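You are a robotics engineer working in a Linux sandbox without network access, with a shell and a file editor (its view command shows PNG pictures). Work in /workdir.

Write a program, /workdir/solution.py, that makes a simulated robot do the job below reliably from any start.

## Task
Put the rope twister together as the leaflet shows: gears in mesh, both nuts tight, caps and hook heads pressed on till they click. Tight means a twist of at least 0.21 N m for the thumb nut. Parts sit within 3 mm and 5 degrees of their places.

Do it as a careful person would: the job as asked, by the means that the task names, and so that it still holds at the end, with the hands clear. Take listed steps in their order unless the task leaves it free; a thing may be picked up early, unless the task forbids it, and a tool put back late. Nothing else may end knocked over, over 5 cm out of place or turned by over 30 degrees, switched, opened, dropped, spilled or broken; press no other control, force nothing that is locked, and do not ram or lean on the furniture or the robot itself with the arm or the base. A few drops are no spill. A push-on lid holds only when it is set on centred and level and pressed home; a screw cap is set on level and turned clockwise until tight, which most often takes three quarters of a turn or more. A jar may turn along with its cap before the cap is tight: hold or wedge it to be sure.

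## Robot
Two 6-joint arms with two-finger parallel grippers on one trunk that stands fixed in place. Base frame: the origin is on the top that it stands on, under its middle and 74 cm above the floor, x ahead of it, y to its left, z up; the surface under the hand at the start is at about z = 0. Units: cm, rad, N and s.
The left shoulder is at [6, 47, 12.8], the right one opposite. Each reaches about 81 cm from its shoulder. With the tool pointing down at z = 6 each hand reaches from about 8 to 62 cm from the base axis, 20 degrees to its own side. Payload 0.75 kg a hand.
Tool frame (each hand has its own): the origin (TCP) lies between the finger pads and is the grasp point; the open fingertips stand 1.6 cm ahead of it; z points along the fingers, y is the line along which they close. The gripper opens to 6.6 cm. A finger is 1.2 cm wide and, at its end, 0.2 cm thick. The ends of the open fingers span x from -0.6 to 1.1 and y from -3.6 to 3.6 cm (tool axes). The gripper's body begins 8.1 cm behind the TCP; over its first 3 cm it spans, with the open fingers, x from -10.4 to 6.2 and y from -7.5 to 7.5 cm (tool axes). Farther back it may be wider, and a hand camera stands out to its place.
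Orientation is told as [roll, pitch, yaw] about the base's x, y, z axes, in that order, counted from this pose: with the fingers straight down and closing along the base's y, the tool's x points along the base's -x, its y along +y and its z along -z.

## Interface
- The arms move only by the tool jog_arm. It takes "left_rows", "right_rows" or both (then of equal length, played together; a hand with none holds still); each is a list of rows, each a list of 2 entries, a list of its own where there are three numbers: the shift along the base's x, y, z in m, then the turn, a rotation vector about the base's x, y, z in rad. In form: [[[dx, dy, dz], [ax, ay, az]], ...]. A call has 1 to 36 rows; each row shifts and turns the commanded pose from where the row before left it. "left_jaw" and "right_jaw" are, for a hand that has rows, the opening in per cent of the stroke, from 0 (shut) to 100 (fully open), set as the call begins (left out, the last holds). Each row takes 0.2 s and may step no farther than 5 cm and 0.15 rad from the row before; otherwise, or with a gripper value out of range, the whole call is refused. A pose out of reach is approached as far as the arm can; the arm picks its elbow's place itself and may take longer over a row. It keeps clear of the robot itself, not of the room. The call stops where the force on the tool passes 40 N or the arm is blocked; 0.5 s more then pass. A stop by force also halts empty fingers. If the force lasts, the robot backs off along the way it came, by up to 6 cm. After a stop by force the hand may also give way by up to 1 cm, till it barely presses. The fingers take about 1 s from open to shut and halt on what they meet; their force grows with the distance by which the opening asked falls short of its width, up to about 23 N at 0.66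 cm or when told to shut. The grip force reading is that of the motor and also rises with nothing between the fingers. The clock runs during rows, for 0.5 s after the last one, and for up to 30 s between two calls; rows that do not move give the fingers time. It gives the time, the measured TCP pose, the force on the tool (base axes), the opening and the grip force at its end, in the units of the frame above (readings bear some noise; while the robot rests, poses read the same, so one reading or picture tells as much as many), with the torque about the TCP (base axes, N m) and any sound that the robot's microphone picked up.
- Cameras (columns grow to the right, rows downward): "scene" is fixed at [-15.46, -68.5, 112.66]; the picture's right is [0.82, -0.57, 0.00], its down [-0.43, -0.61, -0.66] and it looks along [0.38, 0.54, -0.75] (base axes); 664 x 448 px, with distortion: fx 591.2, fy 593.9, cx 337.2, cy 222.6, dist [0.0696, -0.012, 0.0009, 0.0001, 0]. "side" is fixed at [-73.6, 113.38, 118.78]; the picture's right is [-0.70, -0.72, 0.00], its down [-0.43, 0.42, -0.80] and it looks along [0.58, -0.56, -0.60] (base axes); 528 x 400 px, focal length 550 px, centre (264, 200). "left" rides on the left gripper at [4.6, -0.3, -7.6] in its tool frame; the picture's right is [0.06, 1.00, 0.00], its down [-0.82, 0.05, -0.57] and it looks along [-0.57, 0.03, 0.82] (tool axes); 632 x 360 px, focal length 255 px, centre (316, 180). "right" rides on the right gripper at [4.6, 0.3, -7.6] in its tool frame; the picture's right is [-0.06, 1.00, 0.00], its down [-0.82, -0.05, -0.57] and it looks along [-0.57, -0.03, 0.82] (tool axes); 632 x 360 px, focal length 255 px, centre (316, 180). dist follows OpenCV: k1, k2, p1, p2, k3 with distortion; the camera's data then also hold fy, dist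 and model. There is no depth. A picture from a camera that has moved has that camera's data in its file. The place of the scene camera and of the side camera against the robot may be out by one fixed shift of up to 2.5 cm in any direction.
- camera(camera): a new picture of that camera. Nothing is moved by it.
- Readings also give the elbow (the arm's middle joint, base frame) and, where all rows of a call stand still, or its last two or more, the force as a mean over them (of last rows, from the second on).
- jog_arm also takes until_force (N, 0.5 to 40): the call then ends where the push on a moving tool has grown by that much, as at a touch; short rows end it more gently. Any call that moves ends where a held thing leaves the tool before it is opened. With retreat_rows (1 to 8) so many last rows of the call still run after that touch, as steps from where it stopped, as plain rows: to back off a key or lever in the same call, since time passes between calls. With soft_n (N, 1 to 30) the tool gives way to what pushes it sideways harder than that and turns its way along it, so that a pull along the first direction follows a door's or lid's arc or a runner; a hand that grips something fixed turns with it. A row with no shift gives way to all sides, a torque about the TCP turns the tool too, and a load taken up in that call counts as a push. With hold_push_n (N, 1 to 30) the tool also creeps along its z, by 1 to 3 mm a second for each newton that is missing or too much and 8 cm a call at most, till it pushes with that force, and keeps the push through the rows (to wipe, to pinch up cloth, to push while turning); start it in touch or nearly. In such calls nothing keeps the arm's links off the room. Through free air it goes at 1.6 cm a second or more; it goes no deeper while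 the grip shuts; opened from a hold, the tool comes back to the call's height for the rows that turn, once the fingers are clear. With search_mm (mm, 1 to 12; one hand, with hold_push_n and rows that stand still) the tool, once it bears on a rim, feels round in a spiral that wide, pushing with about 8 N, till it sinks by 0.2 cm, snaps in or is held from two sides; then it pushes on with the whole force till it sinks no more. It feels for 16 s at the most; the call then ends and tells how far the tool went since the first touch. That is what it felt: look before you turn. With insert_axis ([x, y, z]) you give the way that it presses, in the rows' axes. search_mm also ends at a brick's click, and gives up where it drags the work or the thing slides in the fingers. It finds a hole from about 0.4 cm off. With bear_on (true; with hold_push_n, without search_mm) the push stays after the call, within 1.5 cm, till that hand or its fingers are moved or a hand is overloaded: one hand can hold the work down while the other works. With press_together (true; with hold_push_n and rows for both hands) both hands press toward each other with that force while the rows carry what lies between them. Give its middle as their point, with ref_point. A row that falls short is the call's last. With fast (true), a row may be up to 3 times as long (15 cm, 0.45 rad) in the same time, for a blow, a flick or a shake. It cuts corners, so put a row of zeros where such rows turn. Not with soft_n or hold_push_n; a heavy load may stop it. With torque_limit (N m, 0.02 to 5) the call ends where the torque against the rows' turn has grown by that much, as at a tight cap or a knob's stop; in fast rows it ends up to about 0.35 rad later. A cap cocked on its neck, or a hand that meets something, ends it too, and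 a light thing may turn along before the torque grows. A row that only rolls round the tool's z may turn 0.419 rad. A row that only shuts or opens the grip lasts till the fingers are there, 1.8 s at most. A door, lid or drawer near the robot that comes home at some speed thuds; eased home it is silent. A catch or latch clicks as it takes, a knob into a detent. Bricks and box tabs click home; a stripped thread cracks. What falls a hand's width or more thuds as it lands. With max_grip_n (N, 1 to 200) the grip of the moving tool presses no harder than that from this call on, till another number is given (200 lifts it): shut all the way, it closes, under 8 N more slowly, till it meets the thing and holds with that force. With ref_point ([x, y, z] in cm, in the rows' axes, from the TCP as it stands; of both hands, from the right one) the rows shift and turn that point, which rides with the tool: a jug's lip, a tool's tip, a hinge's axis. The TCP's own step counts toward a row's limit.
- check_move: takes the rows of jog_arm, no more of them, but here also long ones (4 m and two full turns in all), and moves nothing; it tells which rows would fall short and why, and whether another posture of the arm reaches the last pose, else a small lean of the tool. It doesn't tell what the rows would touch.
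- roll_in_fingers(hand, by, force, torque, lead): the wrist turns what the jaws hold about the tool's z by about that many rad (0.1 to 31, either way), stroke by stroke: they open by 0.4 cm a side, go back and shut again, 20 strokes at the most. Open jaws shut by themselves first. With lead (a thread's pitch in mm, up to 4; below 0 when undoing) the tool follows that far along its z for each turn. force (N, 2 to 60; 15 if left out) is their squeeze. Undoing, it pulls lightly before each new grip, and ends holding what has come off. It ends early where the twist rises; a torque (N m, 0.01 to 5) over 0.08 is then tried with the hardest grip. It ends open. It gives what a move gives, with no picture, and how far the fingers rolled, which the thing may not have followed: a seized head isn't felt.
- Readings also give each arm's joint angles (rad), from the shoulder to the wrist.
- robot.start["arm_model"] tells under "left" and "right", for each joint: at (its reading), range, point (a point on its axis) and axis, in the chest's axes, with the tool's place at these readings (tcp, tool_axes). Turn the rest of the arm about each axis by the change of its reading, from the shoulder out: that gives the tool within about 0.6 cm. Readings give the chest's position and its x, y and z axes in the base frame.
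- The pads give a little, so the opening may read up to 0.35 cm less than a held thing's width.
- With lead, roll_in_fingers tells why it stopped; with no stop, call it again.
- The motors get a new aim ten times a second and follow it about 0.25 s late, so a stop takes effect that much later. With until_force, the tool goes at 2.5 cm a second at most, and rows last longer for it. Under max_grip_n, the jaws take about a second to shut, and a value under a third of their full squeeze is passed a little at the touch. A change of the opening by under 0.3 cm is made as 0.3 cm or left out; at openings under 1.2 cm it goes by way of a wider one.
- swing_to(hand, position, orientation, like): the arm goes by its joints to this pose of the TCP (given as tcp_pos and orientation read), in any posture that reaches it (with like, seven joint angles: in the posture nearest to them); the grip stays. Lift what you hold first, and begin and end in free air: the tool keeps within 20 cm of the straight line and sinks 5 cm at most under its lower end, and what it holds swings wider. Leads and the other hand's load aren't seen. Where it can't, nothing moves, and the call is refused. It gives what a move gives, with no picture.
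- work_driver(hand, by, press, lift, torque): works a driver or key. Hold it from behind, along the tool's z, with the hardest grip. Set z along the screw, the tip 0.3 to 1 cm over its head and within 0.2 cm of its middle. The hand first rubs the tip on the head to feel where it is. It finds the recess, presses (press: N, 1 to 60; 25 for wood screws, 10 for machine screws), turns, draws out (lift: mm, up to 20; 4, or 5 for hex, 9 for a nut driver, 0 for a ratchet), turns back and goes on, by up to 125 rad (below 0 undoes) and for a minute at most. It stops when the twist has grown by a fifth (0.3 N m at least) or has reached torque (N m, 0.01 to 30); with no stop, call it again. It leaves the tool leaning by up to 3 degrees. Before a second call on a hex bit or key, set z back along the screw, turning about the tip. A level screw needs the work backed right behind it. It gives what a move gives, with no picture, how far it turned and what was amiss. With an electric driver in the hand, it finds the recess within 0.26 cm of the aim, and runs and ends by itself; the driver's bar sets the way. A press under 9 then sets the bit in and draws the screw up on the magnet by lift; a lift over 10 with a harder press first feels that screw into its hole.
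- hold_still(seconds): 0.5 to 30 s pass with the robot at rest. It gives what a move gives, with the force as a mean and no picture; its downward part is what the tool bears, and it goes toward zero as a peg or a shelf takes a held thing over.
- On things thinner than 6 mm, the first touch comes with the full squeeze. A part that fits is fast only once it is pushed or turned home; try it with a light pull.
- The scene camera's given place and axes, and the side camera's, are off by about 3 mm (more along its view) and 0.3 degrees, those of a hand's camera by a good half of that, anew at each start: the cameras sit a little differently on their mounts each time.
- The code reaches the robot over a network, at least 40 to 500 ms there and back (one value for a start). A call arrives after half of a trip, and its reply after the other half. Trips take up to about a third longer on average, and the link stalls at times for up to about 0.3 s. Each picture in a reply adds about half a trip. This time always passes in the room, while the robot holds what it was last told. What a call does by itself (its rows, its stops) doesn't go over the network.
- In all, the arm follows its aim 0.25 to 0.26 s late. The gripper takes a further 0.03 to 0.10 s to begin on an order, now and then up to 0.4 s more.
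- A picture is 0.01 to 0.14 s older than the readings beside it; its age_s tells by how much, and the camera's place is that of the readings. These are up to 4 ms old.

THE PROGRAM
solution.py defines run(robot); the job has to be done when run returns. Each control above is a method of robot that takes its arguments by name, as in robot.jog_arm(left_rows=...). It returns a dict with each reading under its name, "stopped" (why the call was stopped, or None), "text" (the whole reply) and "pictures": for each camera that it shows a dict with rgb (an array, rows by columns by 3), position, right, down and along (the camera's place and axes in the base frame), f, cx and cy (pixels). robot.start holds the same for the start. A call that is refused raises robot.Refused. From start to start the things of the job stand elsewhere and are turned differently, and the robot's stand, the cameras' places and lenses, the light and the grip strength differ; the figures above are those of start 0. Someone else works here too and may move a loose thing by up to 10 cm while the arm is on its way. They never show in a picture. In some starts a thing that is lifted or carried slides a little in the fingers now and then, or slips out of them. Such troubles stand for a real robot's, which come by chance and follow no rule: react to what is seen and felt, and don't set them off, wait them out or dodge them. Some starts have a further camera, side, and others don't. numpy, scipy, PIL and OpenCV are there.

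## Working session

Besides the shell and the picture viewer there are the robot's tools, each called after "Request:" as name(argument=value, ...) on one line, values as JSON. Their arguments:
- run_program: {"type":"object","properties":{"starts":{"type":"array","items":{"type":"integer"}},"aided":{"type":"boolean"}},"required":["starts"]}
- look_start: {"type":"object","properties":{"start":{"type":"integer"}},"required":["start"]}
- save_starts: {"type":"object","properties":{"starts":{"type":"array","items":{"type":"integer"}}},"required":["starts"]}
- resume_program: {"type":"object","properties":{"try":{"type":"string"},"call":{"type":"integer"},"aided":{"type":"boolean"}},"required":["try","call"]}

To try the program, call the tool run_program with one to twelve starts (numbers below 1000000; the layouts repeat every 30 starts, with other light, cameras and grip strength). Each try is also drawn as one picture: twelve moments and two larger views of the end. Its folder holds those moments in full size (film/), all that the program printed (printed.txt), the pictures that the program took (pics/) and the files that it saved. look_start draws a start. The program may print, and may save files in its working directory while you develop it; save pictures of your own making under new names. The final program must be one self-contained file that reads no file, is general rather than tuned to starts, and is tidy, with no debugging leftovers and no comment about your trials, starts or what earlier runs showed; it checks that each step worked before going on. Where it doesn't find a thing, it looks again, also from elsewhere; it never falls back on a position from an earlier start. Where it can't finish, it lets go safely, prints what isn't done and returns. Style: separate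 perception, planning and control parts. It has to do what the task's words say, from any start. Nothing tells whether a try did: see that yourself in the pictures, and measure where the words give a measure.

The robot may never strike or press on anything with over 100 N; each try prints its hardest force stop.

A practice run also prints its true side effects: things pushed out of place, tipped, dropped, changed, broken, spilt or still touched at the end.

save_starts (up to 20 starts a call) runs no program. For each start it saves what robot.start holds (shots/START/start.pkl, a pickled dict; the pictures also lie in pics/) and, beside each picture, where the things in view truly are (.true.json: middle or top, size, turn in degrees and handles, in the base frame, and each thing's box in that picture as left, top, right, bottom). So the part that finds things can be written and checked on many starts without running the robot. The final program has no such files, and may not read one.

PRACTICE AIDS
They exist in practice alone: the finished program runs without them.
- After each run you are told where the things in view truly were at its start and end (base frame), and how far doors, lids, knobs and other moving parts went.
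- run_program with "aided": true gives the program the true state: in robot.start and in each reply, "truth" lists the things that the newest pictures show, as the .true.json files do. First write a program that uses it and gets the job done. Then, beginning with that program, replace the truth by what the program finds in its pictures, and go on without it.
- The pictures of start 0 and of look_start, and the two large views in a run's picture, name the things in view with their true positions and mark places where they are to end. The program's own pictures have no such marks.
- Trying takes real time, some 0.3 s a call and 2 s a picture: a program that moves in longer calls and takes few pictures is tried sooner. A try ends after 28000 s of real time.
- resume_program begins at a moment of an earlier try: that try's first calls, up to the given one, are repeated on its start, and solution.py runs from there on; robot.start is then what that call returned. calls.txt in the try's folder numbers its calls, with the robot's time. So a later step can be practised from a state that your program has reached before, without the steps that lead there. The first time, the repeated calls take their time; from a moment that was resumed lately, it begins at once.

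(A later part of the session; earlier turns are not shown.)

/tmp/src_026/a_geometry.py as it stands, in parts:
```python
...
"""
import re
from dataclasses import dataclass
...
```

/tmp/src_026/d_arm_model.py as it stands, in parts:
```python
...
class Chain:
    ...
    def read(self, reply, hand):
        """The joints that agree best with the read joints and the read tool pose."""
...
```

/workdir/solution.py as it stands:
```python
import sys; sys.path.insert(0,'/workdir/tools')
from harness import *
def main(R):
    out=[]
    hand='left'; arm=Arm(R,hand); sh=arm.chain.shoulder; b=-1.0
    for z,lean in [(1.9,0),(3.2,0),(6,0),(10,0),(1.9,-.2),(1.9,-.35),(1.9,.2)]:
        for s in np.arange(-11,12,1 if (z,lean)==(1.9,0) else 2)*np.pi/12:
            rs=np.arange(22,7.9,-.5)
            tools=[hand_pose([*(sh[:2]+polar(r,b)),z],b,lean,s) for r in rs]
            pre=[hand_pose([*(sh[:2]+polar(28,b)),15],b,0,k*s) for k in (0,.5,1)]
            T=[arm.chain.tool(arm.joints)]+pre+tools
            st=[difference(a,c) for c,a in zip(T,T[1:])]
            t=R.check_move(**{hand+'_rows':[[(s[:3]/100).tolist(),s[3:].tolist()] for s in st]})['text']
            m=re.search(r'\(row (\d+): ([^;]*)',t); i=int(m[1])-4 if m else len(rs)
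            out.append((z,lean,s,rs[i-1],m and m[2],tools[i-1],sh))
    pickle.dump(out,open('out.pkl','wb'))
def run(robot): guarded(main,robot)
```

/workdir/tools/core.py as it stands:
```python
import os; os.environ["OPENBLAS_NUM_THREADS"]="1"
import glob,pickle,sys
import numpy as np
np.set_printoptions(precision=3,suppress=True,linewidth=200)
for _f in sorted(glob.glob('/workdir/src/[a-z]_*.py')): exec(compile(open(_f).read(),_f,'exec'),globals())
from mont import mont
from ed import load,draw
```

```bash
cd /workdir && cat src/e_bench.py src/f_parts.py src/g_watch.py
```

```text
# ======================================================================================
# Perception: the base and the parts
# ======================================================================================

class Bench:
    """What is known of the table: the base, the loose parts and those that are fitted."""

    def __init__(self):
        self.base = self.leaflet = None
        self.loose, self.fitted = [], []
        self.ground, self.bare = np.zeros(TableMap.SIZE), np.zeros(TableMap.SIZE, bool)

    def fitted_one(self, kind):
        return next(thing for thing in self.fitted if thing.kind is kind)

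    def missing(self):
        """How many parts of each kind are neither fitted nor known to lie on the table."""
        known = [thing.kind for thing in self.loose + self.fitted]
        return {kind: kind.count - known.count(kind) for kind in KINDS}

    def take_stock(self, pictures, feet):
        """Finds the loose parts and the obstacles anew."""
        table, self.loose = TableMap(pictures, self.base), []
        if self.leaflet is None:
            self.leaflet = table.find_leaflet()
        self.loose = find_parts(pictures, table, self, self.missing())
        self.map_ground(table, feet)

    def map_ground(self, table, feet):
        """Notes the heights of all that is no part: the robot, the leaflet and whatever else lies about."""
        def within(centre, radius):
            return np.linalg.norm(TableMap.XY - centre, axis=-1) < radius
        parts = np.any([within(thing.xy, thing.kind.shape.radius + 1.8) for thing in self.loose] + [
            TableMap.inside(self.base, BASE_OUTLINE[0] - 1.8, BASE_OUTLINE[2] + 1.8)], axis=0)
        clutter = cv2.morphologyEx(((table.odd > 0.7) & ~parts).astype(np.uint8), cv2.MORPH_OPEN, np.ones((5, 5)))
        layers = [2.5 * clutter] + [height * within(np.mean(feet, axis=0) - TRUNK_SETBACK, radius)
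                                    for radius, height in TRUNK]
        layers += [height * within(foot, radius) for foot in feet for radius, height in ARM_FOOT]
        if self.leaflet is not None:
            depth = (TableMap.XY - self.leaflet[:2, 3]) @ self.leaflet[:2, 0]
            under = TableMap.inside(self.leaflet, (0, -LEAFLET_WIDTH / 2), (LEAFLET_DEPTH, LEAFLET_WIDTH / 2))
            layers.append(under * np.minimum(2 * np.ceil(LEAFLET_SLOPE * depth / 2), LEAFLET_HEIGHT))
        self.ground = np.max(layers, axis=0)
        self.bare = (table.seen > 0.3) & (self.ground == 0)

    def is_free(self, xy):
        """Whether a spot lies on this job's stretch of the table and not under the leaflet."""
        if self.leaflet is None or abs(xy[1] - self.base[1, 3]) > WORK_SPAN:
            return abs(xy[1] - self.base[1, 3]) <= WORK_SPAN
        depth, aside, _ = apply(inverse(self.leaflet), [*xy, 0])
        return depth < 0 or abs(aside) > LEAFLET_WIDTH / 2

    def blockers(self, picture, apart=None, base=True):
        to_camera = inverse(picture.pose)
        found = [(thing.kind.shape, to_camera @ thing.pose) for thing in self.fitted if thing is not apart]
        return found + [(BASE, to_camera @ self.base)] * base

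    def find_base(self, calibration, picture):
        """Searches a picture from straight above for the base."""
        middle = picture.on_level([picture.lens[1:3] - (0, 50)], BASE_TOP)[0]
        trials = [inverse(picture.pose) @ upright(*middle, yaw) @ upright(-2, 0)
                  for yaw in np.radians(np.arange(0, 360, 5))]
        fits = []
        for _, rough in sweep(picture, BASE, trials, 120, 4)[:6]:
            trials = [rough @ upright(0, 0, z, yaw) for z in (-1.5, 0, 1.5) for yaw in (-0.04, 0, 0.04)]
            fits.append(fit_base(picture, sweep(picture, BASE, trials, 8, 2)[0][1], 1.5, ()))
        fit, to_camera = max(fits, key=lambda found: found[0].support)
        if fit.support < 0.6:
            return False
        seen = picture.pose @ to_camera
        self.base = upright(*seen[:2, 3], BASE_TOP, yaw_of(seen))
        calibration.add_sighting(picture, fit.matches[0], self.base, to_camera)
        return True

    def sight_base(self, calibration, picture, held=()):
        """Corrects a picture's pose, and the calibration, by the base if the picture shows it."""
        to_camera = inverse(picture.pose) @ self.base
        blockers = self.blockers(picture, base=False) + list(held)
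        if calibration.count < 4:
            trials = [to_camera @ upright(0, 0, z, yaw) for z in (-1, 0, 1) for yaw in np.linspace(-0.12, 0.12, 9)]
            found, doubt = sweep(picture, BASE, trials, 40 + 30 * (calibration.count == 0), 2, blockers), 1.0
        else:
            found, doubt = sweep(picture, BASE, [to_camera], 6, 1, blockers), 0.15
        if not found:
            return False
        fit, to_camera = fit_base(picture, found[0][1], doubt, blockers)
        if fit.support < 0.55 or fit.amount < 40:
            return False
        calibration.add_sighting(picture, fit.matches[0], self.base, to_camera)
        calibration.locate(picture)
        return True


def fit_base(picture, to_camera, doubt, blockers):
    reaches = (8, 6, 4, 3, 2, 1.5) if doubt > 0.5 else (3, 2, 1.5, 1.5)
    fit = fit_edges([(picture, BASE, lambda x: nudge(x) @ to_camera, blockers)], np.zeros(6),
                    np.repeat([doubt, doubt / 20], 3), reaches)
    return fit, nudge(fit.x) @ to_camera


def yaw_trials(kind):
    if not kind.period:
        return [0.0]
    return np.arange(0, kind.period, 0.2 / kind.shape.radius)


def fit_pose(kind, pictures, guess, spread, reaches, blockers=lambda picture: ()):
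    """Refines a part's pose; the spread is that of its shift and turn in its own axes."""
    views = [(p, kind.shape, lambda x, near=inverse(p.pose) @ guess: near @ nudge(x), blockers(p)) for p in pictures]
    fit = fit_edges(views, np.zeros(6), spread, reaches)
    return fit, guess @ nudge(fit.x)


def search_standing(kind, picture, guess, reach, yaws, blockers=lambda picture: ()):
    """The best fit of a part that stands at the guess's height, up to reach cm from it, or None."""
    scale = picture.lens[0] / norm(picture.pose[:3, 3] - guess[:3, 3])
    trials = [inverse(picture.pose) @ guess @ upright(0, 0, 0, yaw) for yaw in yaws]
    found = sweep(picture, kind.shape, trials, int(reach * scale) + 1, 1 + (reach * scale > 25), blockers(picture))
    fits = []
    for score, to_camera in found[:3]:
        if score < 0.93 * found[0][0]:
            break
        seen = picture.pose @ to_camera
        foot = picture.on_level(picture.pixels([seen[:3, 3]]), guess[2, 3])[0]
        fits.append(fit_pose(kind, [picture], upright(*foot, yaw_of(seen)), (0.5, 0.5, 0.12, 0.004, 0.004, 0.15),
                             (4, 3, 2, 1.5, 1.5), blockers))
    return max(fits, key=lambda found: found[0].support, default=None)


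class TableMap:
    """How little each spot of the table looks like bare table, as voted by several pictures."""

    CELL, CORNER, SIZE = 0.25, np.array([-6.0, -36.0]), (312, 384)
    XY = CORNER + CELL * np.moveaxis(np.indices(SIZE), 0, -1)

    def __init__(self, pictures, base):
        self.on_base = self.inside(base, BASE_OUTLINE[0] - 0.3, BASE_OUTLINE[2] + 0.3)
        votes, self.seen = np.zeros(self.SIZE), np.zeros(self.SIZE)
        for picture in pictures:
            odd, weight = self.vote(picture)
            votes, self.seen = votes + odd * weight, self.seen + weight
        self.odd = (votes / (self.seen + 0.02)).astype(np.float32)

    @classmethod
    def inside(cls, frame, low, high):
        """Which cells lie in a rectangle that is given in a frame."""
        local = (cls.XY - frame[:2, 3]) @ frame[:2, :2]
        return np.all((local > low) & (local < high), axis=-1)

    @classmethod
    def cells(cls, xy):
        index = np.rint(np.clip((xy - cls.CORNER) / cls.CELL, 0, np.array(cls.SIZE) - 1)).astype(int)
        return index[..., 0], index[..., 1]

    def vote(self, picture):
        points = np.c_[self.XY.reshape(-1, 2), np.full(self.on_base.size, 0.6)]
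        weight = picture.quality(points).reshape(self.SIZE)
        if np.sum(weight[~self.on_base] > 0.1) < 100:
            return 0.0, 0.0
        pixels = picture.pixels(points).reshape(*self.SIZE, 2)
        colour = np.log(picture.smooth + 15)
        light = colour.mean(axis=2)
        chroma = picture.sample(pixels, colour - light[..., None])
        chroma -= np.median(chroma[(weight > 0.1) & ~self.on_base], axis=0)
        levels = np.clip((light - 2.7) * 87, 0, 255).astype(np.uint8)
        contrast = cv2.morphologyEx(cv2.absdiff(levels, cv2.medianBlur(levels, 51)), cv2.MORPH_CLOSE, np.ones((5, 5)))
        odd = np.maximum(np.linalg.norm(chroma, axis=2) / 0.1, picture.sample(pixels, contrast) / 10) - 0.45
        return np.clip(odd, 0, 1), weight

    def contrast(self, within, around):
        """By how much the cells under one mask stand out from those under another, at each cell."""
        kernel = (within / within.sum() - around / around.sum()).astype(np.float32)
        return cv2.filter2D(self.odd, -1, kernel, borderType=cv2.BORDER_CONSTANT)

    def spots(self, inner, outer):
        """The middles of whatever looks like a ring or disc with these radii, clearest first."""
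        span = int((outer + 2.2) / self.CELL)
        radius = self.CELL * np.hypot(*np.mgrid[-span:span + 1, -span:span + 1])
        around = (radius > outer + 1.0) & (radius < outer + 2.0) | (radius < inner - 0.8)
        score = self.contrast((radius >= inner) & (radius <= outer), around)
        peaks = (score >= cv2.dilate(score, np.ones((span + 1,) * 2, np.uint8))) & (score > 0.3) & ~self.on_base
        return self.XY[peaks][np.argsort(-score[peaks])]

    def find_leaflet(self):
        """The frame at the middle of the leaflet's foot, with x pointing into it, or None."""
        span = int((LEAFLET_WIDTH / 2 + 4) / self.CELL)
        offsets = self.CELL * np.moveaxis(np.mgrid[-span:span + 1, -span:span + 1], 0, -1)
        found = []
        for yaw in np.linspace(-0.15, 0.15, 11):
            depth, aside = np.moveaxis(offsets @ turn(UP * yaw)[:2, :2], -1, 0)
            beyond = np.maximum(-depth, np.abs(aside) - LEAFLET_WIDTH / 2)
            near = depth < 6
            score = self.contrast(near & (beyond < 0.3) & (beyond > -0.7), near & (beyond > 1.2) & (beyond < 2.5))
            score[self.on_base] = 0
            found.append((score.max(), upright(*self.XY.reshape(-1, 2)[score.argmax()], 0, yaw)))
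        score, frame = max(found, key=lambda trial: trial[0])
        return frame if score > 0.45 else None


SIZE_CLASSES = (((3.7, 6.7), (HORSESHOE,)),
                ((0.0, 3.4), (CENTRE_GEAR, CRANK_GEAR)),
                ((0.0, 1.0), (SMALL_GEAR, NUT, HOOK, SPACER, CAP)))


def best_views(pictures, xy, radius, count):
    """The pictures that show most of a disc on the table best."""
    rim = np.c_[xy + polar(radius, np.arange(12) * np.pi / 6), np.ones(12)]
    qualities = [picture.quality(rim) for picture in pictures]
    merits = [q.mean() * np.mean(q > 0) ** 3 * (np.mean(q > 0) > 0.45) for q in qualities]
    return [pictures[i] for i in np.argsort(merits)[::-1][:count] if merits[i] > 0.02]


def has_tone(kind, picture, placed):
    """Whether the top of a part that stands there has its kind's colour."""
    angles = np.arange(16) * np.pi / 8
    top, table = (np.median(np.log(np.maximum(picture.sample(picture.pixels(apply(
        placed, np.c_[polar(radius, angles), np.full(16, z)]))[None])[0], 0) + 15), axis=0)
        for radius, z in ((0.36 * kind.width, kind.shape.height), (kind.shape.radius + 1.2, 0)))
    change = top - table
    return all(low < value < high for value, (low, high) in zip((change.mean(), change[0] - change[2]), kind.tone))


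def recognise(kinds, views, xy, blockers):
    """The score and the thing that explain best what stands near a spot."""
    def scored(kind, picture, guess, reach, yaws):
        found = search_standing(kind, picture, guess, reach, yaws, blockers)
        if found is None:
            return 0.0, guess
        return found[0].support - 0.25 * (not has_tone(kind, picture, found[1])), found[1]

    first = [(*scored(kind, views[0], upright(*xy), 1.4, yaw_trials(kind)), kind) for kind in kinds]
    results = []
    for score, placed, kind in sorted(first, key=lambda trial: -trial[0])[:2]:
        standing = upright(*placed[:2, 3], 0, yaw_of(placed))
        others = [scored(kind, view, standing, 0.5, [0.0])[0] for view in views[1:] if score > 0.35]
        results.append((np.mean([score, max(others, default=score - 0.05)]), Thing(kind, standing)))
    return max(results, key=lambda result: result[0])


def find_parts(pictures, table, bench, wanted):
    """The parts that the pictures show standing on the table, as many of each kind as are wanted at most."""
    found = []
    for (inner, outer), kinds in SIZE_CLASSES:
        for xy in table.spots(inner, outer):
            sure = [thing.kind for score, thing in found if score > 0.8]
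            if all(sure.count(kind) >= wanted[kind] for kind in kinds):
                break
            views = best_views(pictures, xy, outer + 0.6, 3)
            if views and bench.is_free(xy) and not any(thing.covers(xy, 0.6) for _, thing in found):
                score, thing = recognise(kinds, views, xy, bench.blockers)
                if score > 0.66 and not any(other.covers(thing.xy, 0.6) for _, other in found):
                    found.append((score, thing))
    found.sort(key=lambda result: -result[0])
    return [thing for kind in KINDS for thing in [thing for _, thing in found if thing.kind is kind][:wanted[kind]]]


def turned_like(kind, placed, other):
    """Of the poses in which a part looks the same, the one that is turned most like another."""
    change = yaw_of(inverse(placed) @ other)
    return placed @ upright(0, 0, 0, change - (wrap(change, kind.period) if kind.period else 0))


def find_again(thing, picture, reach, blockers):
    """Updates the pose of a part that stands about where it stood. Returns whether it is there."""
    yaws = yaw_trials(thing.kind) if reach > 1 else [0.0]
    found = search_standing(thing.kind, picture, thing.pose, reach, yaws, blockers)
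    if found is None or found[0].support < (0.6 if reach > 1 else 0.5):
        return False
    thing.pose = turned_like(thing.kind, found[1], thing.pose)
    return True


def pinched(thing, tool, picture):
    """The pose of a part that the fingers have just closed on, and so pushed to their middle."""
    kind = thing.kind
    aside = (inverse(tool) @ thing.pose @ np.r_[kind.grip, 1])[1] * tool[:2, 1]
    yaws = yaw_trials(kind) if kind is NUT else [0]
    guesses = [upright(*-aside) @ thing.pose @ upright(0, 0, 0, yaw) for yaw in yaws]
    fits = [fit_pose(kind, [picture], guess, (0.2, 0.2, 0.03, 0.003, 0.003, 0.06), (6, 4, 3, 2, 1.5, 1.5))
            for guess in guesses]
    return max(fits, key=lambda found: found[0].support)[1]


class Load:
    """A part in the fingers, with its pose in the tool's frame.

    Only changes in how it looks are believed, so that flaws of its model cancel."""

    GIVE = np.array([0.2, 0.03, 0.2, 0.015, 0.06, 0.04])

    def __init__(self, kind, held, picture, mount):
        self.kind, self.pose, self.mount = kind, held, mount
        self.amount, self.look = self.fit(picture, held, (6, 4, 3, 2, 1.5, 1.5))

    @staticmethod
    def moved(held, step):
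        """A pose after a shift and a turn about the place where the fingers pinch."""
        pinch = upright(*(GRIP_CENTRE - UP * 0.5))
        return pinch @ nudge(step) @ inverse(pinch) @ held

    def fit(self, picture, held, reaches):
        view = picture, self.kind.shape, lambda x: inverse(self.mount) @ self.moved(held, x), ()
        fit = fit_edges([view], np.zeros(6), self.GIVE, reaches)
        return fit.amount, self.moved(held, fit.x)

    def follow(self, picture):
        """Updates the pose from a new picture. Returns whether the part is still to be seen."""
        amount, look = self.fit(picture, self.look, (4, 3, 2, 1.5, 1.5))
        if amount < 0.65 * self.amount:
            trials = [inverse(self.mount) @ self.moved(self.look, [0, 0, slide, 0, pivot, 0])
                      for slide in np.arange(-0.4, 1.7, 0.4) for pivot in np.arange(-0.4, 0.41, 0.1)]
            found = [(amount, look)] + [self.fit(picture, self.mount @ to_camera, (6, 4, 3, 2, 1.5, 1.5))
                                        for _, to_camera in sweep(picture, self.kind.shape, trials, 20, 2)[:8]]
            amount, look = max(found, key=lambda trial: trial[0] * (1 - norm(difference(trial[1], self.look)[3:])))
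        if amount < 0.45 * self.amount:
            return False
        self.pose, self.look = look @ inverse(self.look) @ self.pose, look
        return True


def follow_turn(gear, picture, load, bench):
    """Updates the yaw of a fitted gear."""
    def blockers(view):
        return bench.blockers(view, gear) + [(load.kind.shape, inverse(load.mount) @ load.pose)]
    fits = [fit_pose(gear.kind, [picture], gear.pose @ upright(0, 0, 0, share * gear.kind.period),
                     (0.03, 0.03, 0.03, 0.003, 0.003, 0.05), (3, 2, 1.5), blockers) for share in (0, -0.25, 0.25, 0.5)]
    fit, seen = max(fits, key=lambda found: found[0].support)
    if fit.support > 0.6 and fit.amount > 25:
        gear.pose = upright(*gear.pose[:3, 3], yaw_of(seen))


def sees_from_above(arm, kind, placed):
    """Whether a hand is close above a part's grip, where its camera has the part in view."""
    x, y, z = apply(inverse(arm.tool), apply(placed, [0, 0, kind.grip[2]]))
    return np.hypot(x, y) < 1 + norm(kind.grip[:2]) and 5 < z < 12 and arm.opening > kind.width - 0.6


def find_on_pin(kind, picture, lowest, span, blockers):
    """The pose of a part that sits on a pin, up to span above its lowest place there, or None."""
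    trials = [inverse(picture.pose) @ raised(lowest, height) @ upright(0, 0, 0, yaw)
              for height in np.arange(0, span + 0.3, 0.3) for yaw in yaw_trials(kind)]
    fits = []
    for _, to_camera in sweep(picture, kind.shape, trials, 2, 1, blockers(picture))[:4]:
        seen = picture.pose @ to_camera
        guess = upright(*lowest[:2, 3], seen[2, 3], yaw_of(seen))
        fits.append(fit_pose(kind, [picture], guess, (0.02, 0.02, 0.3, 0.01, 0.01, 0.1), (3, 2, 1.5, 1.5), blockers))
    fit, seen = max(fits, key=lambda found: found[0].support, default=(None, None))
    return seen if fit is not None and fit.support > 0.55 else None


class Wire:
    """The loop on a hook head, which lies in the head's x-z plane, as a shape for the edge search."""

    ANGLES = np.linspace(-0.5, np.pi + 0.5, 24)
    POINTS = np.insert(polar(0.7, ANGLES) + (0, 3.35), 1, 0, axis=1)
    TANGENTS = np.insert(polar(1.0, ANGLES + np.pi / 2), 1, 0, axis=1)

    def edges(self, eye):
        aside = 0.12 * unit(np.cross(self.TANGENTS, eye - self.POINTS))
        points = np.vstack([self.POINTS - aside, self.POINTS + aside])
        return points, np.tile(self.TANGENTS, (2, 1)), np.zeros(len(points), int)

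    def yaw(self, picture, head):
        """The yaw of the loop on a head that stands at a pose."""
        trials = [inverse(picture.pose) @ head @ upright(0, 0, 0, yaw) for yaw in np.arange(16) * np.pi / 16]
        return yaw_of(picture.pose @ sweep(picture, self, trials, 3)[0][1])
```

```bash
cd /workdir && cat tools/tracing.py tools/harness.py tools/build.py tools/st.sh
```

```text
from harness import *
import functools
TN={'spacer':'plate spacer'}
def fmt(T): return '[%.2f %.2f %.2f] yaw %.0f tilt %.1f'%(*T[:3,3],np.degrees(yaw_of(T)),np.degrees(tilt_of(T)))
def mm(e): return '(%s|%s)'%(' '.join('%.1f'%(10*v) for v in e[:3]),' '.join('%.0f'%(1e3*v) for v in e[3:]))
def instrument(R):
    def truth(kind,T):
        c=[t for t in (R.truth or []) if t['name']==TN.get(kind.name,kind.name)]
        if not c: return ''
        t=min(c,key=lambda t:norm(np.array(t['centre'][:2])-T[:2,3])); return 'TRUE %s yaw %s tilt %s'%(t['centre'],t.get('yaw'),t.get('tilt'))
    def wrap_(owner,name,after=None,before=None):
        f=owner[name] if isinstance(owner,dict) else getattr(owner,name)
        @functools.wraps(f)
        def g(*a,**k):
            b=before(*a,**k) if before else None
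            r=f(*a,**k)
            if after: after(r,b,*a,**k)
            return r
        if isinstance(owner,dict): owner[name]=g
        else: setattr(owner,name,g)
    G=vars(core); S=R.say; R.events=[]; R.sup=R.sup2=R.peek=0
    def ev(tag,**k): R.events.append(dict(tag=tag,n=R.n,truth=R.truth,**k))
    def tinit(s,*a): Exception.__init__(s,*a); S('!! TROUBLE',*a)
    Trouble.__init__=tinit
    wrap_(G,'search_standing',after=lambda r,b,*a,**k:setattr(R,'sup',r[0].support if r else 0))
    wrap_(G,'find_again',before=lambda t,*a:t.pose,after=lambda r,b,t,p,*a:(S('  again',r,'%.2f'%R.sup,fmt(t.pose),mm(difference(t.pose,b)),truth(t.kind,t.pose)),ev('again',kind=t.kind.name,pose=t.pose,ok=r)))
    wrap_(G,'pinched',after=lambda r,b,t,tool,p:(S('  pinched',mm(difference(r,t.pose))),ev('pinched',kind=t.kind.name,pose=r,before=t.pose,tool=tool)))
    wrap_(Load,'__init__',after=lambda r,b,s,*a:S('  load %.0f'%s.amount,s.pose[:3,3].round(2),'bias',mm(difference(s.look,s.pose))))
    wrap_(Load,'fit',after=lambda r,b,s,*a:setattr(R,'sup',r[0]))
    wrap_(Load,'follow',before=lambda s,p:s.pose,after=lambda r,b,s,p:(S('  follow',r,'%.2f'%(R.sup/s.amount),mm(difference(s.pose,b)),fmt(p.pose@inverse(s.mount)@s.pose),truth(s.kind,p.pose@inverse(s.mount)@s.pose)),ev('follow',kind=s.kind.name,pose=p.pose@inverse(s.mount)@s.pose,ok=r)))
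    wrap_(Bench,'sight_base',before=lambda s,c,p,*a:p.pose,after=lambda r,b,s,c,p,*a:r and S('  sight',p.hand[0],mm(difference(p.pose,b))))
    wrap_(Bench,'take_stock',after=lambda r,b,s,*a:S('STOCK missing',{k.name:n for k,n in s.missing().items() if n},'leaflet',s.leaflet is not None and s.leaflet[:2,3],' '.join('%s%s'%(t.kind.name[:2],t.xy.round().astype(int)) for t in s.loose)))
    wrap_(Handler,'pick',before=lambda s,g:S('PICK',g.thing.kind.name,g.arm.hand,fmt(g.thing.pose),'lean %.2f cost %.1f'%(tilt_of(-g.hold),g.cost),'' if g.spot is None else 'spot '+fmt(g.spot)))
    wrap_(Handler,'set_down',before=lambda s,a,spot:S('SETDOWN',fmt(spot)))
    wrap_(Assembler,'line_up',after=lambda r,b,s,seat,t,f:S('  lined',f,mm(difference(s.fitter.held,raised(r,seat.entry-seat.home+.5)))) or setattr(R,'target',r))
    wrap_(Assembler,'lower',after=lambda r,b,s,seat:S('LOWER',seat.kind.name,r,'h %.2f'%(s.height()-seat.rest),mm(difference(s.fitter.held,R.target))))
    wrap_(Assembler,'press',after=lambda r,b,s:S('PRESS',r,s.fitter.reply['left_force']))
    wrap_(Wire,'yaw',after=lambda r,b,s,p,h:S('  wire %.0f'%np.degrees(r),truth(HOOK,h)))
    def rolled(r,b,s,*a,**k):
        S('  roll J6 %.2f twist %.2f op %.2f'%(s.joints[5],s.twist,s.opening),'lag %.0f'%(1e3*(s.command[5]-s.joints[5])))
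        if getattr(R,'peek',0) and (r or abs(a[1])<.1): R.camera(camera='scene'); S('    ',truth(NUT,s.tool))
    wrap_(Arm,'roll',after=rolled)
    wrap_(Assembler,'tighten',after=lambda r,b,s:S('TIGHTEN',r))
    wrap_(G,'fit_pose',after=lambda r,b,*a,**k:setattr(R,'sup2',max(getattr(R,'sup2',0),r[0].support)))
    wrap_(G,'find_on_pin',before=lambda *a:setattr(R,'sup2',0))
    wrap_(Arm,'run_in',after=lambda r,b,s,g:S('   miss',mm(difference(s.tool,g)),'%.2f'%s.calibration.stretch(g)))
    wrap_(Arm,'descend',after=lambda r,b,s,g:S('   descended',mm(difference(s.tool,g)),'%.2f'%s.calibration.stretch(g)))
    wrap_(Assembler,'inspect',after=lambda r,b,s,seat:(S('INSPECT',seat.kind.name,'none' if r[0] is None else 'h %.2f tilt %.1f'%(r[0][2,3]-BASE_TOP-seat.home,np.degrees(tilt_of(r[0]))),'%.2f'%R.sup2,truth(seat.kind,seat_pose(seat,s.bench))),ev('inspect',kind=seat.kind.name,pose=r[0],base=s.bench.base,seat=SEATS.index(seat))))
    wrap_(Assembler,'fill',after=lambda r,b,s,seat:checkpoint(s,R,'filled %d %s'%(len(s.bench.fitted),seat.kind.name)))
    wrap_(Assembler,'prepare',after=lambda r,b,s:checkpoint(s,R,'prepared'))
def traced(resume=None,peek=0,upto=None):
    def go(robot):
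        def main(R):
            instrument(R); R.peek=peek
            if upto: core.SEATS=SEATS[:upto]
            if resume:
                a=undump('/workdir/runs/%s/ck/%d.pkl'%resume,R)
                Assembler.__init__=lambda s,robot:s.__dict__.update(a.__dict__)
                Assembler.assemble=lambda s:[s.fill(seat) for seat in core.SEATS[len(s.bench.fitted):]]
            try: core.run(R)
            finally: pickle.dump(R.events,open('events.pkl','wb'))
        guarded(main,robot,resume[1] if resume else 0)
    return go
import core, pickle, io, os, time, traceback, re, glob, json
from core import *
class Logged:
    def __init__(s,robot,first=0):
        s.r=robot; s.start=robot.start; s.Refused=robot.Refused; s.n=first; s.f=open('log.txt','w',buffering=1); s.truth=robot.start.get('truth'); s.t0=time.time(); s.pics=[]; s.moves=[]
    def say(s,*a): print(*a,file=s.f)
    def __getattr__(s,name):
        fn=getattr(s.r,name)
        def call(**kw):
            s.n+=1
            try: a=fn(**kw)
            except s.Refused as e: s.say('#',s.n,name,'REFUSED',e); raise
            if a.get('truth'): s.truth=a['truth']
            s.last=a
            if name=='camera': return a
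            s.moves.append((s.n,name,kw,{k:v for k,v in a.items() if k not in('pictures','text')}))
            h=kw.get('hand') or ('left' if 'left_rows' in kw else 'right' if 'right_rows' in kw else 'left')
            o={k:(round(v,2) if isinstance(v,float) else v) for k,v in kw.items() if not k.endswith('rows') and k!='hand'}
            extra=' | '.join(l for l in a['text'].split('\n') if l.strip() and not re.match(r'(left_|right_|t:|chest)',l) and 'joints allow' not in l)
            if name=='check_move': s.say('#',s.n,'check',extra[:300]); return a
            rows=kw.get(h+'_rows',[])
            s.say('#',s.n,'t%.0f'%a['t'],name[:4],h[0],len(rows),np.round(100*np.sum([r[0] for r in rows],0),2) if rows else '',o or '','->',a[h+'_tcp_pos'],'F',a[h+'_force'],'op',a[h+'_opening'],a['stopped'] or '',extra[:400])
            return a
        return call
NAMED={k.name:k for k in KINDS}
def dump(obj,path,R):
    class P(pickle.Pickler):
        def persistent_id(s,o):
            if o is R: return 'robot'
            if isinstance(o,Kind): return o.name
    P(open(path,'wb')).dump(obj)
def undump(path,R=None):
    class U(pickle.Unpickler):
        def persistent_load(s,p): return R if p=='robot' else NAMED[p]
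    return U(open(path,'rb')).load()
def checkpoint(obj,R,tag=''):
    os.makedirs('ck',exist_ok=True); dump(obj,'ck/%d.pkl'%R.n,R); R.say('== checkpoint',R.n,tag,'real %.0f cpu %.0f'%(time.time()-R.t0,time.process_time()))
def record_pictures(R):
    look=Arm.look; loc=Calibration.locate
    def look2(s):
        p=look(s); p.n=R.n; p.hand=s.hand; R.pics.append(dict(n=R.n,hand=s.hand,opening=p.opening,joints=p.joints,pose=p.pose,lens=p.lens,mount=s.calibration.mount())); p.rec=R.pics[-1]; return p
    def loc2(s,p):
        loc(s,p)
        if hasattr(p,'rec'): p.rec.update(pose=p.pose,lens=p.lens,mount=s.mount())
    Arm.look=look2; Calibration.locate=loc2
def guarded(fn,robot,first=0):
    cv2.setNumThreads(1)
    R=Logged(robot,first); record_pictures(R)
    try: fn(R)
    except Exception: R.say(traceback.format_exc()); print(traceback.format_exc()[-300:])
    finally: pickle.dump(R.pics,open('pics.pkl','wb')); pickle.dump(R.moves,open('moves.pkl','wb')); R.say('real %.0f cpu %.0f'%(time.time()-R.t0,time.process_time()))
def recorded(run):
    out={}
    L=pickle.load(open(f'/workdir/runs/{run}/pics.pkl','rb'))
    F=sorted([f for f in glob.glob(f'/workdir/runs/{run}/pics/*.png') if 'left' in f or 'right' in f],key=lambda f:int(f.split('/')[-1].split('_')[0]))
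    for r,f in zip(L,F[len(F)-len(L):]): r['file']=f; out[r['n']]=r
    return out
def picture(run,r):
    if isinstance(r,int): r=recorded(run)[r]
    f=r['file']
    p=Picture(dict(rgb=cv2.imread(f)[...,::-1].copy(),f=255.,cx=316,cy=180,right=[1,0,0],down=[0,1,0],along=[0,0,1],position=[0,0,0]),r['opening'])
    p.pose,p.lens,p.joints,p.n,p.hand,p.mount=r['pose'],r['lens'],r['joints'],r['n'],r['hand'],r['mount']; p.cover_fingers(r['mount']); return p
def dots(im,p,S,T,col=(255,0,0),blockers=(),s=1):
    for u in visible_edges(p,S,inverse(p.pose)@T,blockers)[1]: cv2.circle(im,tuple(np.rint(((u+.5)*s-.5)*16).astype(int)),10,col,-1,cv2.LINE_AA,4)
def snap(p,items,name,s=2):
    im=cv2.resize(np.ascontiguousarray(p.rgb[...,::-1]),None,fx=s,fy=s,interpolation=cv2.INTER_CUBIC)
    for (S,T),c in zip(items,[(255,0,0),(0,0,255),(0,255,0),(255,0,255)]*9): dots(im,p,S,T,c,s=s)
    cv2.imwrite(name,im)
import glob,sys
out=''.join(open(f).read() for f in sorted(glob.glob('/workdir/src/[a-z]_*.py')))
open(sys.argv[1] if len(sys.argv)>1 else '/workdir/solution.py','w').write(out)
print(len(out.splitlines()),'lines; long:',[i+1 for i,l in enumerate(out.splitlines()) if len(l)>120])
#!/bin/bash
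# status of a batch: st.sh NNN
cd /workdir/runs; for d in $1_*; do echo "$d: $(grep -c '^#' $d/log.txt) calls; $(grep '== checkpoint' $d/log.txt | tail -1 | cut -d' ' -f3-) ; troubles $(grep -c '!!' $d/log.txt) lowerfail $(grep -c 'LOWER.*False' $d/log.txt) stocks $(grep -c STOCK $d/log.txt) $(grep -c Traceback $d/log.txt | sed 's/^0$//')"; done
```

```bash
cd /workdir && sed -i 's/^import re$/import re\nfrom contextlib import suppress/' src/a_geometry.py && python3 tools/build.py /tmp/sol_check.py && python3 -c "import ast;ast.parse(open('/tmp/sol_check.py').read())" && printf "import sys\nsys.path.insert(0,'/workdir/tools')\nfrom tracing import traced\nrun=traced()\n" > solution.py && cat tools/core.py && cat src/c_edges.py
```

```text
1993 lines; long: []
import os; os.environ["OPENBLAS_NUM_THREADS"]="1"
import glob,pickle,sys
import numpy as np
np.set_printoptions(precision=3,suppress=True,linewidth=200)
for _f in sorted(glob.glob('/workdir/src/[a-z]_*.py')): exec(compile(open(_f).read(),_f,'exec'),globals())
from mont import mont
from ed import load,draw


# ======================================================================================
# Perception: pictures and edge fitting
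# ======================================================================================

NOMINAL_MOUNT = {"left": nudge([4.66, -0.275, -7.593, -0.4901, -0.4619, 1.4597]),
                 "right": nudge([4.645, 0.28, -7.62, -0.4687, -0.4981, 1.5744])}
FINGER_EDGES = np.array([[[0.60, -0.007, 1.625], [-0.05, -0.007, 1.625]],
                         [[-0.24, 0.012, 1.445], [-2.18, 0.555, -3.887]],
                         [[0.824, 0.243, 1.543], [1.424, 1.543, -1.436]]])
FINGER_HULLS = (np.array([[1.0, 0, 1.63], [-0.17, 0, 1.63], [-2.9, 0.76, -5.9], [-2.9, 9, -5.9], [1.85, 2.45, -3.5]]),
                np.array([[2.93, 0.6, -4.69], [2.93, 9, -4.69], [-2.9, 9, -5.9], [-2.9, 0.76, -5.9]]))
PIXEL_NOISE = 0.45


def on_fingers(points, opening):
    """Points of one shut finger, placed on both fingers at an opening."""
    return [(points + [0, opening / 2, 0]) * [1, side, 1] for side in (-1, 1)]


class Picture:
    """A hand camera's picture with its lens and the readings that go with it."""

    def __init__(self, data, opening):
        self.rgb, self.opening = data["rgb"], opening
        self.given_lens = self.lens = np.array([data["f"], data["cx"] - 0.5, data["cy"] - 0.5, 0.0])
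        axes = Rotation.from_matrix(np.array([data["right"], data["down"], data["along"]]).T).as_matrix()
        self.given_pose = self.pose = pose(axes, data["position"])
        self.open = np.ones(self.rgb.shape[:2], bool)

    @property
    @lru_cache(maxsize=4)
    def smooth(self):
        return cv2.GaussianBlur(self.rgb.astype(np.float32), (0, 0), 0.6)

    def project(self, points, lens=None):
        """The pixels of points given in the camera's frame."""
        focal, cx, cy, bend = self.lens if lens is None else lens
        flat = points[:, :2] / np.maximum(points[:, 2:], 0.3)
        spread = np.minimum(np.sum(flat * flat, axis=1, keepdims=True), 3)
        return focal * flat * (1 + bend * spread) + (cx, cy)

    def pixels(self, points):
        return self.project(apply(inverse(self.pose), points))

    def on_level(self, pixels, height):
        """Where the rays through the pixels meet a level plane."""
        flat = (np.asarray(pixels, float) - self.lens[1:3]) / self.lens[0]
        flat = flat / (1 + self.lens[3] * np.sum(flat * flat, axis=1, keepdims=True))
        rays = np.c_[flat, np.ones(len(flat))] @ self.pose[:3, :3].T
        return self.pose[:3, 3] + rays * (height - self.pose[2, 3]) / np.minimum(rays[:, 2:], -1e-3)

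    def cover_fingers(self, mount):
        mask = np.zeros(self.open.shape, np.uint8)
        for hull in FINGER_HULLS:
            for points in on_fingers(hull, self.opening):
                cv2.fillPoly(mask, [np.rint(self.project(apply(inverse(mount), points))).astype(np.int32)], 1)
        self.open = cv2.dilate(mask, cv2.getStructuringElement(cv2.MORPH_ELLIPSE, (7, 7))) == 0

    def shows(self, pixels, border=3):
        rows, columns = self.open.shape
        inside = np.all((pixels >= border) & (pixels <= (columns - 1 - border, rows - 1 - border)), axis=1)
        index = np.rint(np.clip(pixels, 0, (columns - 1, rows - 1))).astype(int)
        return inside & self.open[index[:, 1], index[:, 0]]

    def quality(self, points):
        """How well the picture shows each point: 1 from near and steeply above, 0 if not at all."""
        seen_from, ray = apply(inverse(self.pose), points), self.pose[:3, 3] - points
        distance = np.linalg.norm(ray, axis=1)
        shown = self.shows(self.project(seen_from)) & (seen_from[:, 2] > 3)
        return shown * np.clip((ray[:, 2] / distance - 0.5) / 0.3, 0, 1) * np.minimum(25 / distance, 1) ** 3

    def sample(self, pixels, image=None):
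        grid = pixels.astype(np.float32)
        return cv2.remap(self.smooth if image is None else image, grid[..., 0], grid[..., 1],
                         cv2.INTER_CUBIC, borderMode=cv2.BORDER_REPLICATE)

    def edge_maps(self, corner, size):
        """For each of eight directions, how much each pixel of a window looks like an edge across it."""
        def window(image):
            shift = np.array([[1, 0, -corner[0]], [0, 1, -corner[1]]], float)
            return cv2.warpAffine(image, shift, [int(n) for n in size], flags=cv2.INTER_NEAREST)
        shown = cv2.erode(window(self.open.astype(np.uint8)), np.ones((3, 3), np.uint8))
        dx, dy = (cv2.Sobel(window(self.smooth), cv2.CV_32F, *order, scale=1 / 8) for order in ((1, 0), (0, 1)))
        xx, xy, yy = (np.einsum("ijk,ijk->ij", a, b) for a, b in ((dx, dx), (dx, dy), (dy, dy)))
        slopes = [np.sqrt(np.maximum(c * c * xx + 2 * c * s * xy + s * s * yy, 0))
                  for c, s in polar(1.0, np.arange(8) * np.pi / 8).tolist()]
        maps = [np.maximum(slopes[k] - slopes[k - 4] - 1.5, 0) for k in range(8)]
        return np.stack([m / (m + 8) * shown for m in maps])

    def find_edges(self, pixels, normals, reach):
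        """The offset and the strength of the most likely colour edge along each normal."""
        steps = np.arange(-reach - 1, reach + 1.01, 0.5)
        line = pixels[:, None] + steps[:, None] * normals[:, None]
        along = np.c_[-normals[:, 1], normals[:, 0]][:, None]
        profile = sum(self.sample(line + k * along) for k in (-0.8, 0, 0.8)) / 3
        slope = np.linalg.norm(profile[:, 2:] - profile[:, :-2], axis=2)
        before, here, after = slope[:, :-2], slope[:, 1:-1], slope[:, 2:]
        merit = np.where((here >= before) & (here > after), here * np.exp(-0.75 * (steps[2:-2] / reach) ** 2), 0)
        best = np.arange(len(pixels)), merit.argmax(axis=1)
        bend = np.minimum(before[best] - 2 * here[best] + after[best], -1e-6)
        offset = steps[2:-2][best[1]] + 0.5 * np.clip(0.5 * (before[best] - after[best]) / bend, -0.5, 0.5)
        return offset, np.where(merit[best] > 0, here[best], 0)


@dataclass
class Matches:
    """Model edge points and the picture's edges that were found near them."""
    points: np.ndarray
    pixels: np.ndarray
    normals: np.ndarray
    weights: np.ndarray
    feature: np.ndarray
    expected: np.ndarray

    def misfit(self, picture, to_camera, lens=None):
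        return np.sum((picture.project(apply(to_camera, self.points), lens) - self.pixels) * self.normals, axis=1)


def visible_edges(picture, shape, to_camera, blockers=()):
    """Points, pixels, normals, feature numbers and scale (pixels per cm) of a shape's edges in view.

    Blockers are pairs of a shape and its pose in the camera's frame."""
    points, tangents, feature = shape.edges(inverse(to_camera)[:3, 3])
    seen_from = apply(to_camera, points)
    pixels = picture.project(seen_from)
    keep = picture.shows(pixels) & (seen_from[:, 2] > 2)
    for other, placed in blockers:
        local = inverse(placed)
        keep[keep] = ~other.hides(apply(local, seen_from[keep]), local[:3, 3], 0.09)
    points, pixels = points[keep], pixels[keep]
    run = (picture.project(apply(to_camera, points + 0.01 * tangents[keep])) - pixels) / 0.01
    return points, pixels, unit(np.c_[run[:, 1], -run[:, 0]]), feature[keep], np.linalg.norm(run, axis=1)


def match(picture, shape, to_camera, reach, blockers=()):
    points, pixels, normals, feature, scale = visible_edges(picture, shape, to_camera, blockers)
    expected = np.minimum(scale / 14, 1)
    if not len(points):
        return Matches(points, pixels, normals, expected, feature, expected)
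    offset, strength = picture.find_edges(pixels, normals, reach)
    weights = expected * np.clip((strength - 3) / 9, 0, 1)
    return Matches(points, pixels + offset[:, None] * normals, normals, weights, feature, expected)


def sweep(picture, shape, poses, reach, slack=1, blockers=()):
    """Slides each trial pose (in the camera's frame) over the picture by up to reach pixels.

    Returns the scores and the slid poses, best first. Slack is the misfit in pixels that goes unpunished."""
    views = [(to_camera, *visible_edges(picture, shape, to_camera, blockers)) for to_camera in poses]
    views = [view for view in views if len(view[1]) >= 8]
    if not views:
        return []
    cells = np.rint(np.vstack([view[2] for view in views])).astype(int)
    corner = cells.min(axis=0) - reach - slack - 2
    maps = picture.edge_maps(corner, cells.max(axis=0) + reach + slack + 3 - corner)
    maps = np.array([cv2.blur(cv2.dilate(m, np.ones((2 * slack + 1,) * 2, np.uint8)), (3, 3)) for m in maps])
    steps = np.arange(-(reach // slack), reach // slack + 1) * slack
    shifts = np.stack(np.meshgrid(steps, steps), axis=-1).reshape(-1, 2)
    trials = []
    for to_camera, points, pixels, normals, _, scale in views:
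        weights = np.minimum(scale / 14, 1)
        direction = np.rint(np.arctan2(normals[:, 1], normals[:, 0]) / (np.pi / 8)).astype(int) % 8
        cell = np.rint(pixels).astype(int) - corner
        index = np.ravel_multi_index((direction, cell[:, 1], cell[:, 0]), maps.shape)
        scores = maps.ravel()[index + (shifts @ (1, maps.shape[2]))[:, None]] @ weights / (weights.sum() + 5)
        middle = apply(to_camera, points).mean(axis=0)
        aim = middle / middle[2] + np.r_[shifts[scores.argmax()] / picture.lens[0], 0]
        trials.append((float(scores.max()), pose(turn(np.cross(unit(middle), unit(aim))), np.zeros(3)) @ to_camera))
    return sorted(trials, key=lambda trial: -trial[0])


@dataclass
class Fit:
    """The outcome of an edge fit; support is the share of the expected edges that were found."""
    x: np.ndarray
    information: np.ndarray
    support: float
    amount: float
    matches: list


def fit_edges(views, start, spread, reaches, centre=None):
    """Finds the parameters that lay shapes over their pictures.

    A view is (picture, shape, placing, blockers); placing maps the parameters to the shape's
    pose in the camera's frame. The parameters are drawn to the centre (zero) within their spread."""
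    x = np.array(start, float)
    centre = np.zeros(len(x)) if centre is None else centre
    prior = np.diag(np.asarray(spread, float) ** -2)
    for reach in reaches:
        found = [match(picture, shape, placing(x), reach, blockers) for picture, shape, placing, blockers in views]
        weights = np.concatenate([m.weights for m in found])

        def misfit(values):
            return np.concatenate([m.misfit(view[0], view[2](values)) for m, view in zip(found, views)])
        errors, slopes = jacobian(misfit, x)
        step, scale = np.zeros(len(x)), max(reach / 4, PIXEL_NOISE)
        for widening in (3, 1.5, 1, 1, 1):
            trust = weights / (1 + ((errors + slopes @ step) / (scale * widening)) ** 2) / scale ** 2
            information = slopes.T @ (slopes * trust[:, None])
            step = -np.linalg.solve(information + prior, slopes.T @ (trust * errors) + prior @ (x - centre))
        x = x + step
    amount = float(np.sum(weights * (np.abs(errors + slopes @ step) < 1)))
    return Fit(x, information, amount / max(sum(m.expected.sum() for m in found), 1e-6), amount, found)


class Fingers:
    """The straight edges of both fingers at an opening, as a shape for the edge fit."""

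    def __init__(self, opening):
        share = [np.linspace(0, 1, count)[:, None] for count in (8, 36, 24)]
        points = np.vstack([a + s * (b - a) for (a, b), s in zip(FINGER_EDGES, share)])
        tangents = np.vstack([np.tile(unit(b - a), (len(s), 1)) for (a, b), s in zip(FINGER_EDGES, share)])
        self.points = np.vstack(on_fingers(points, opening))
        self.tangents = np.vstack(on_fingers(tangents, 0))

    def edges(self, eye):
        return self.points, self.tangents, np.zeros(len(self.points), int)
```

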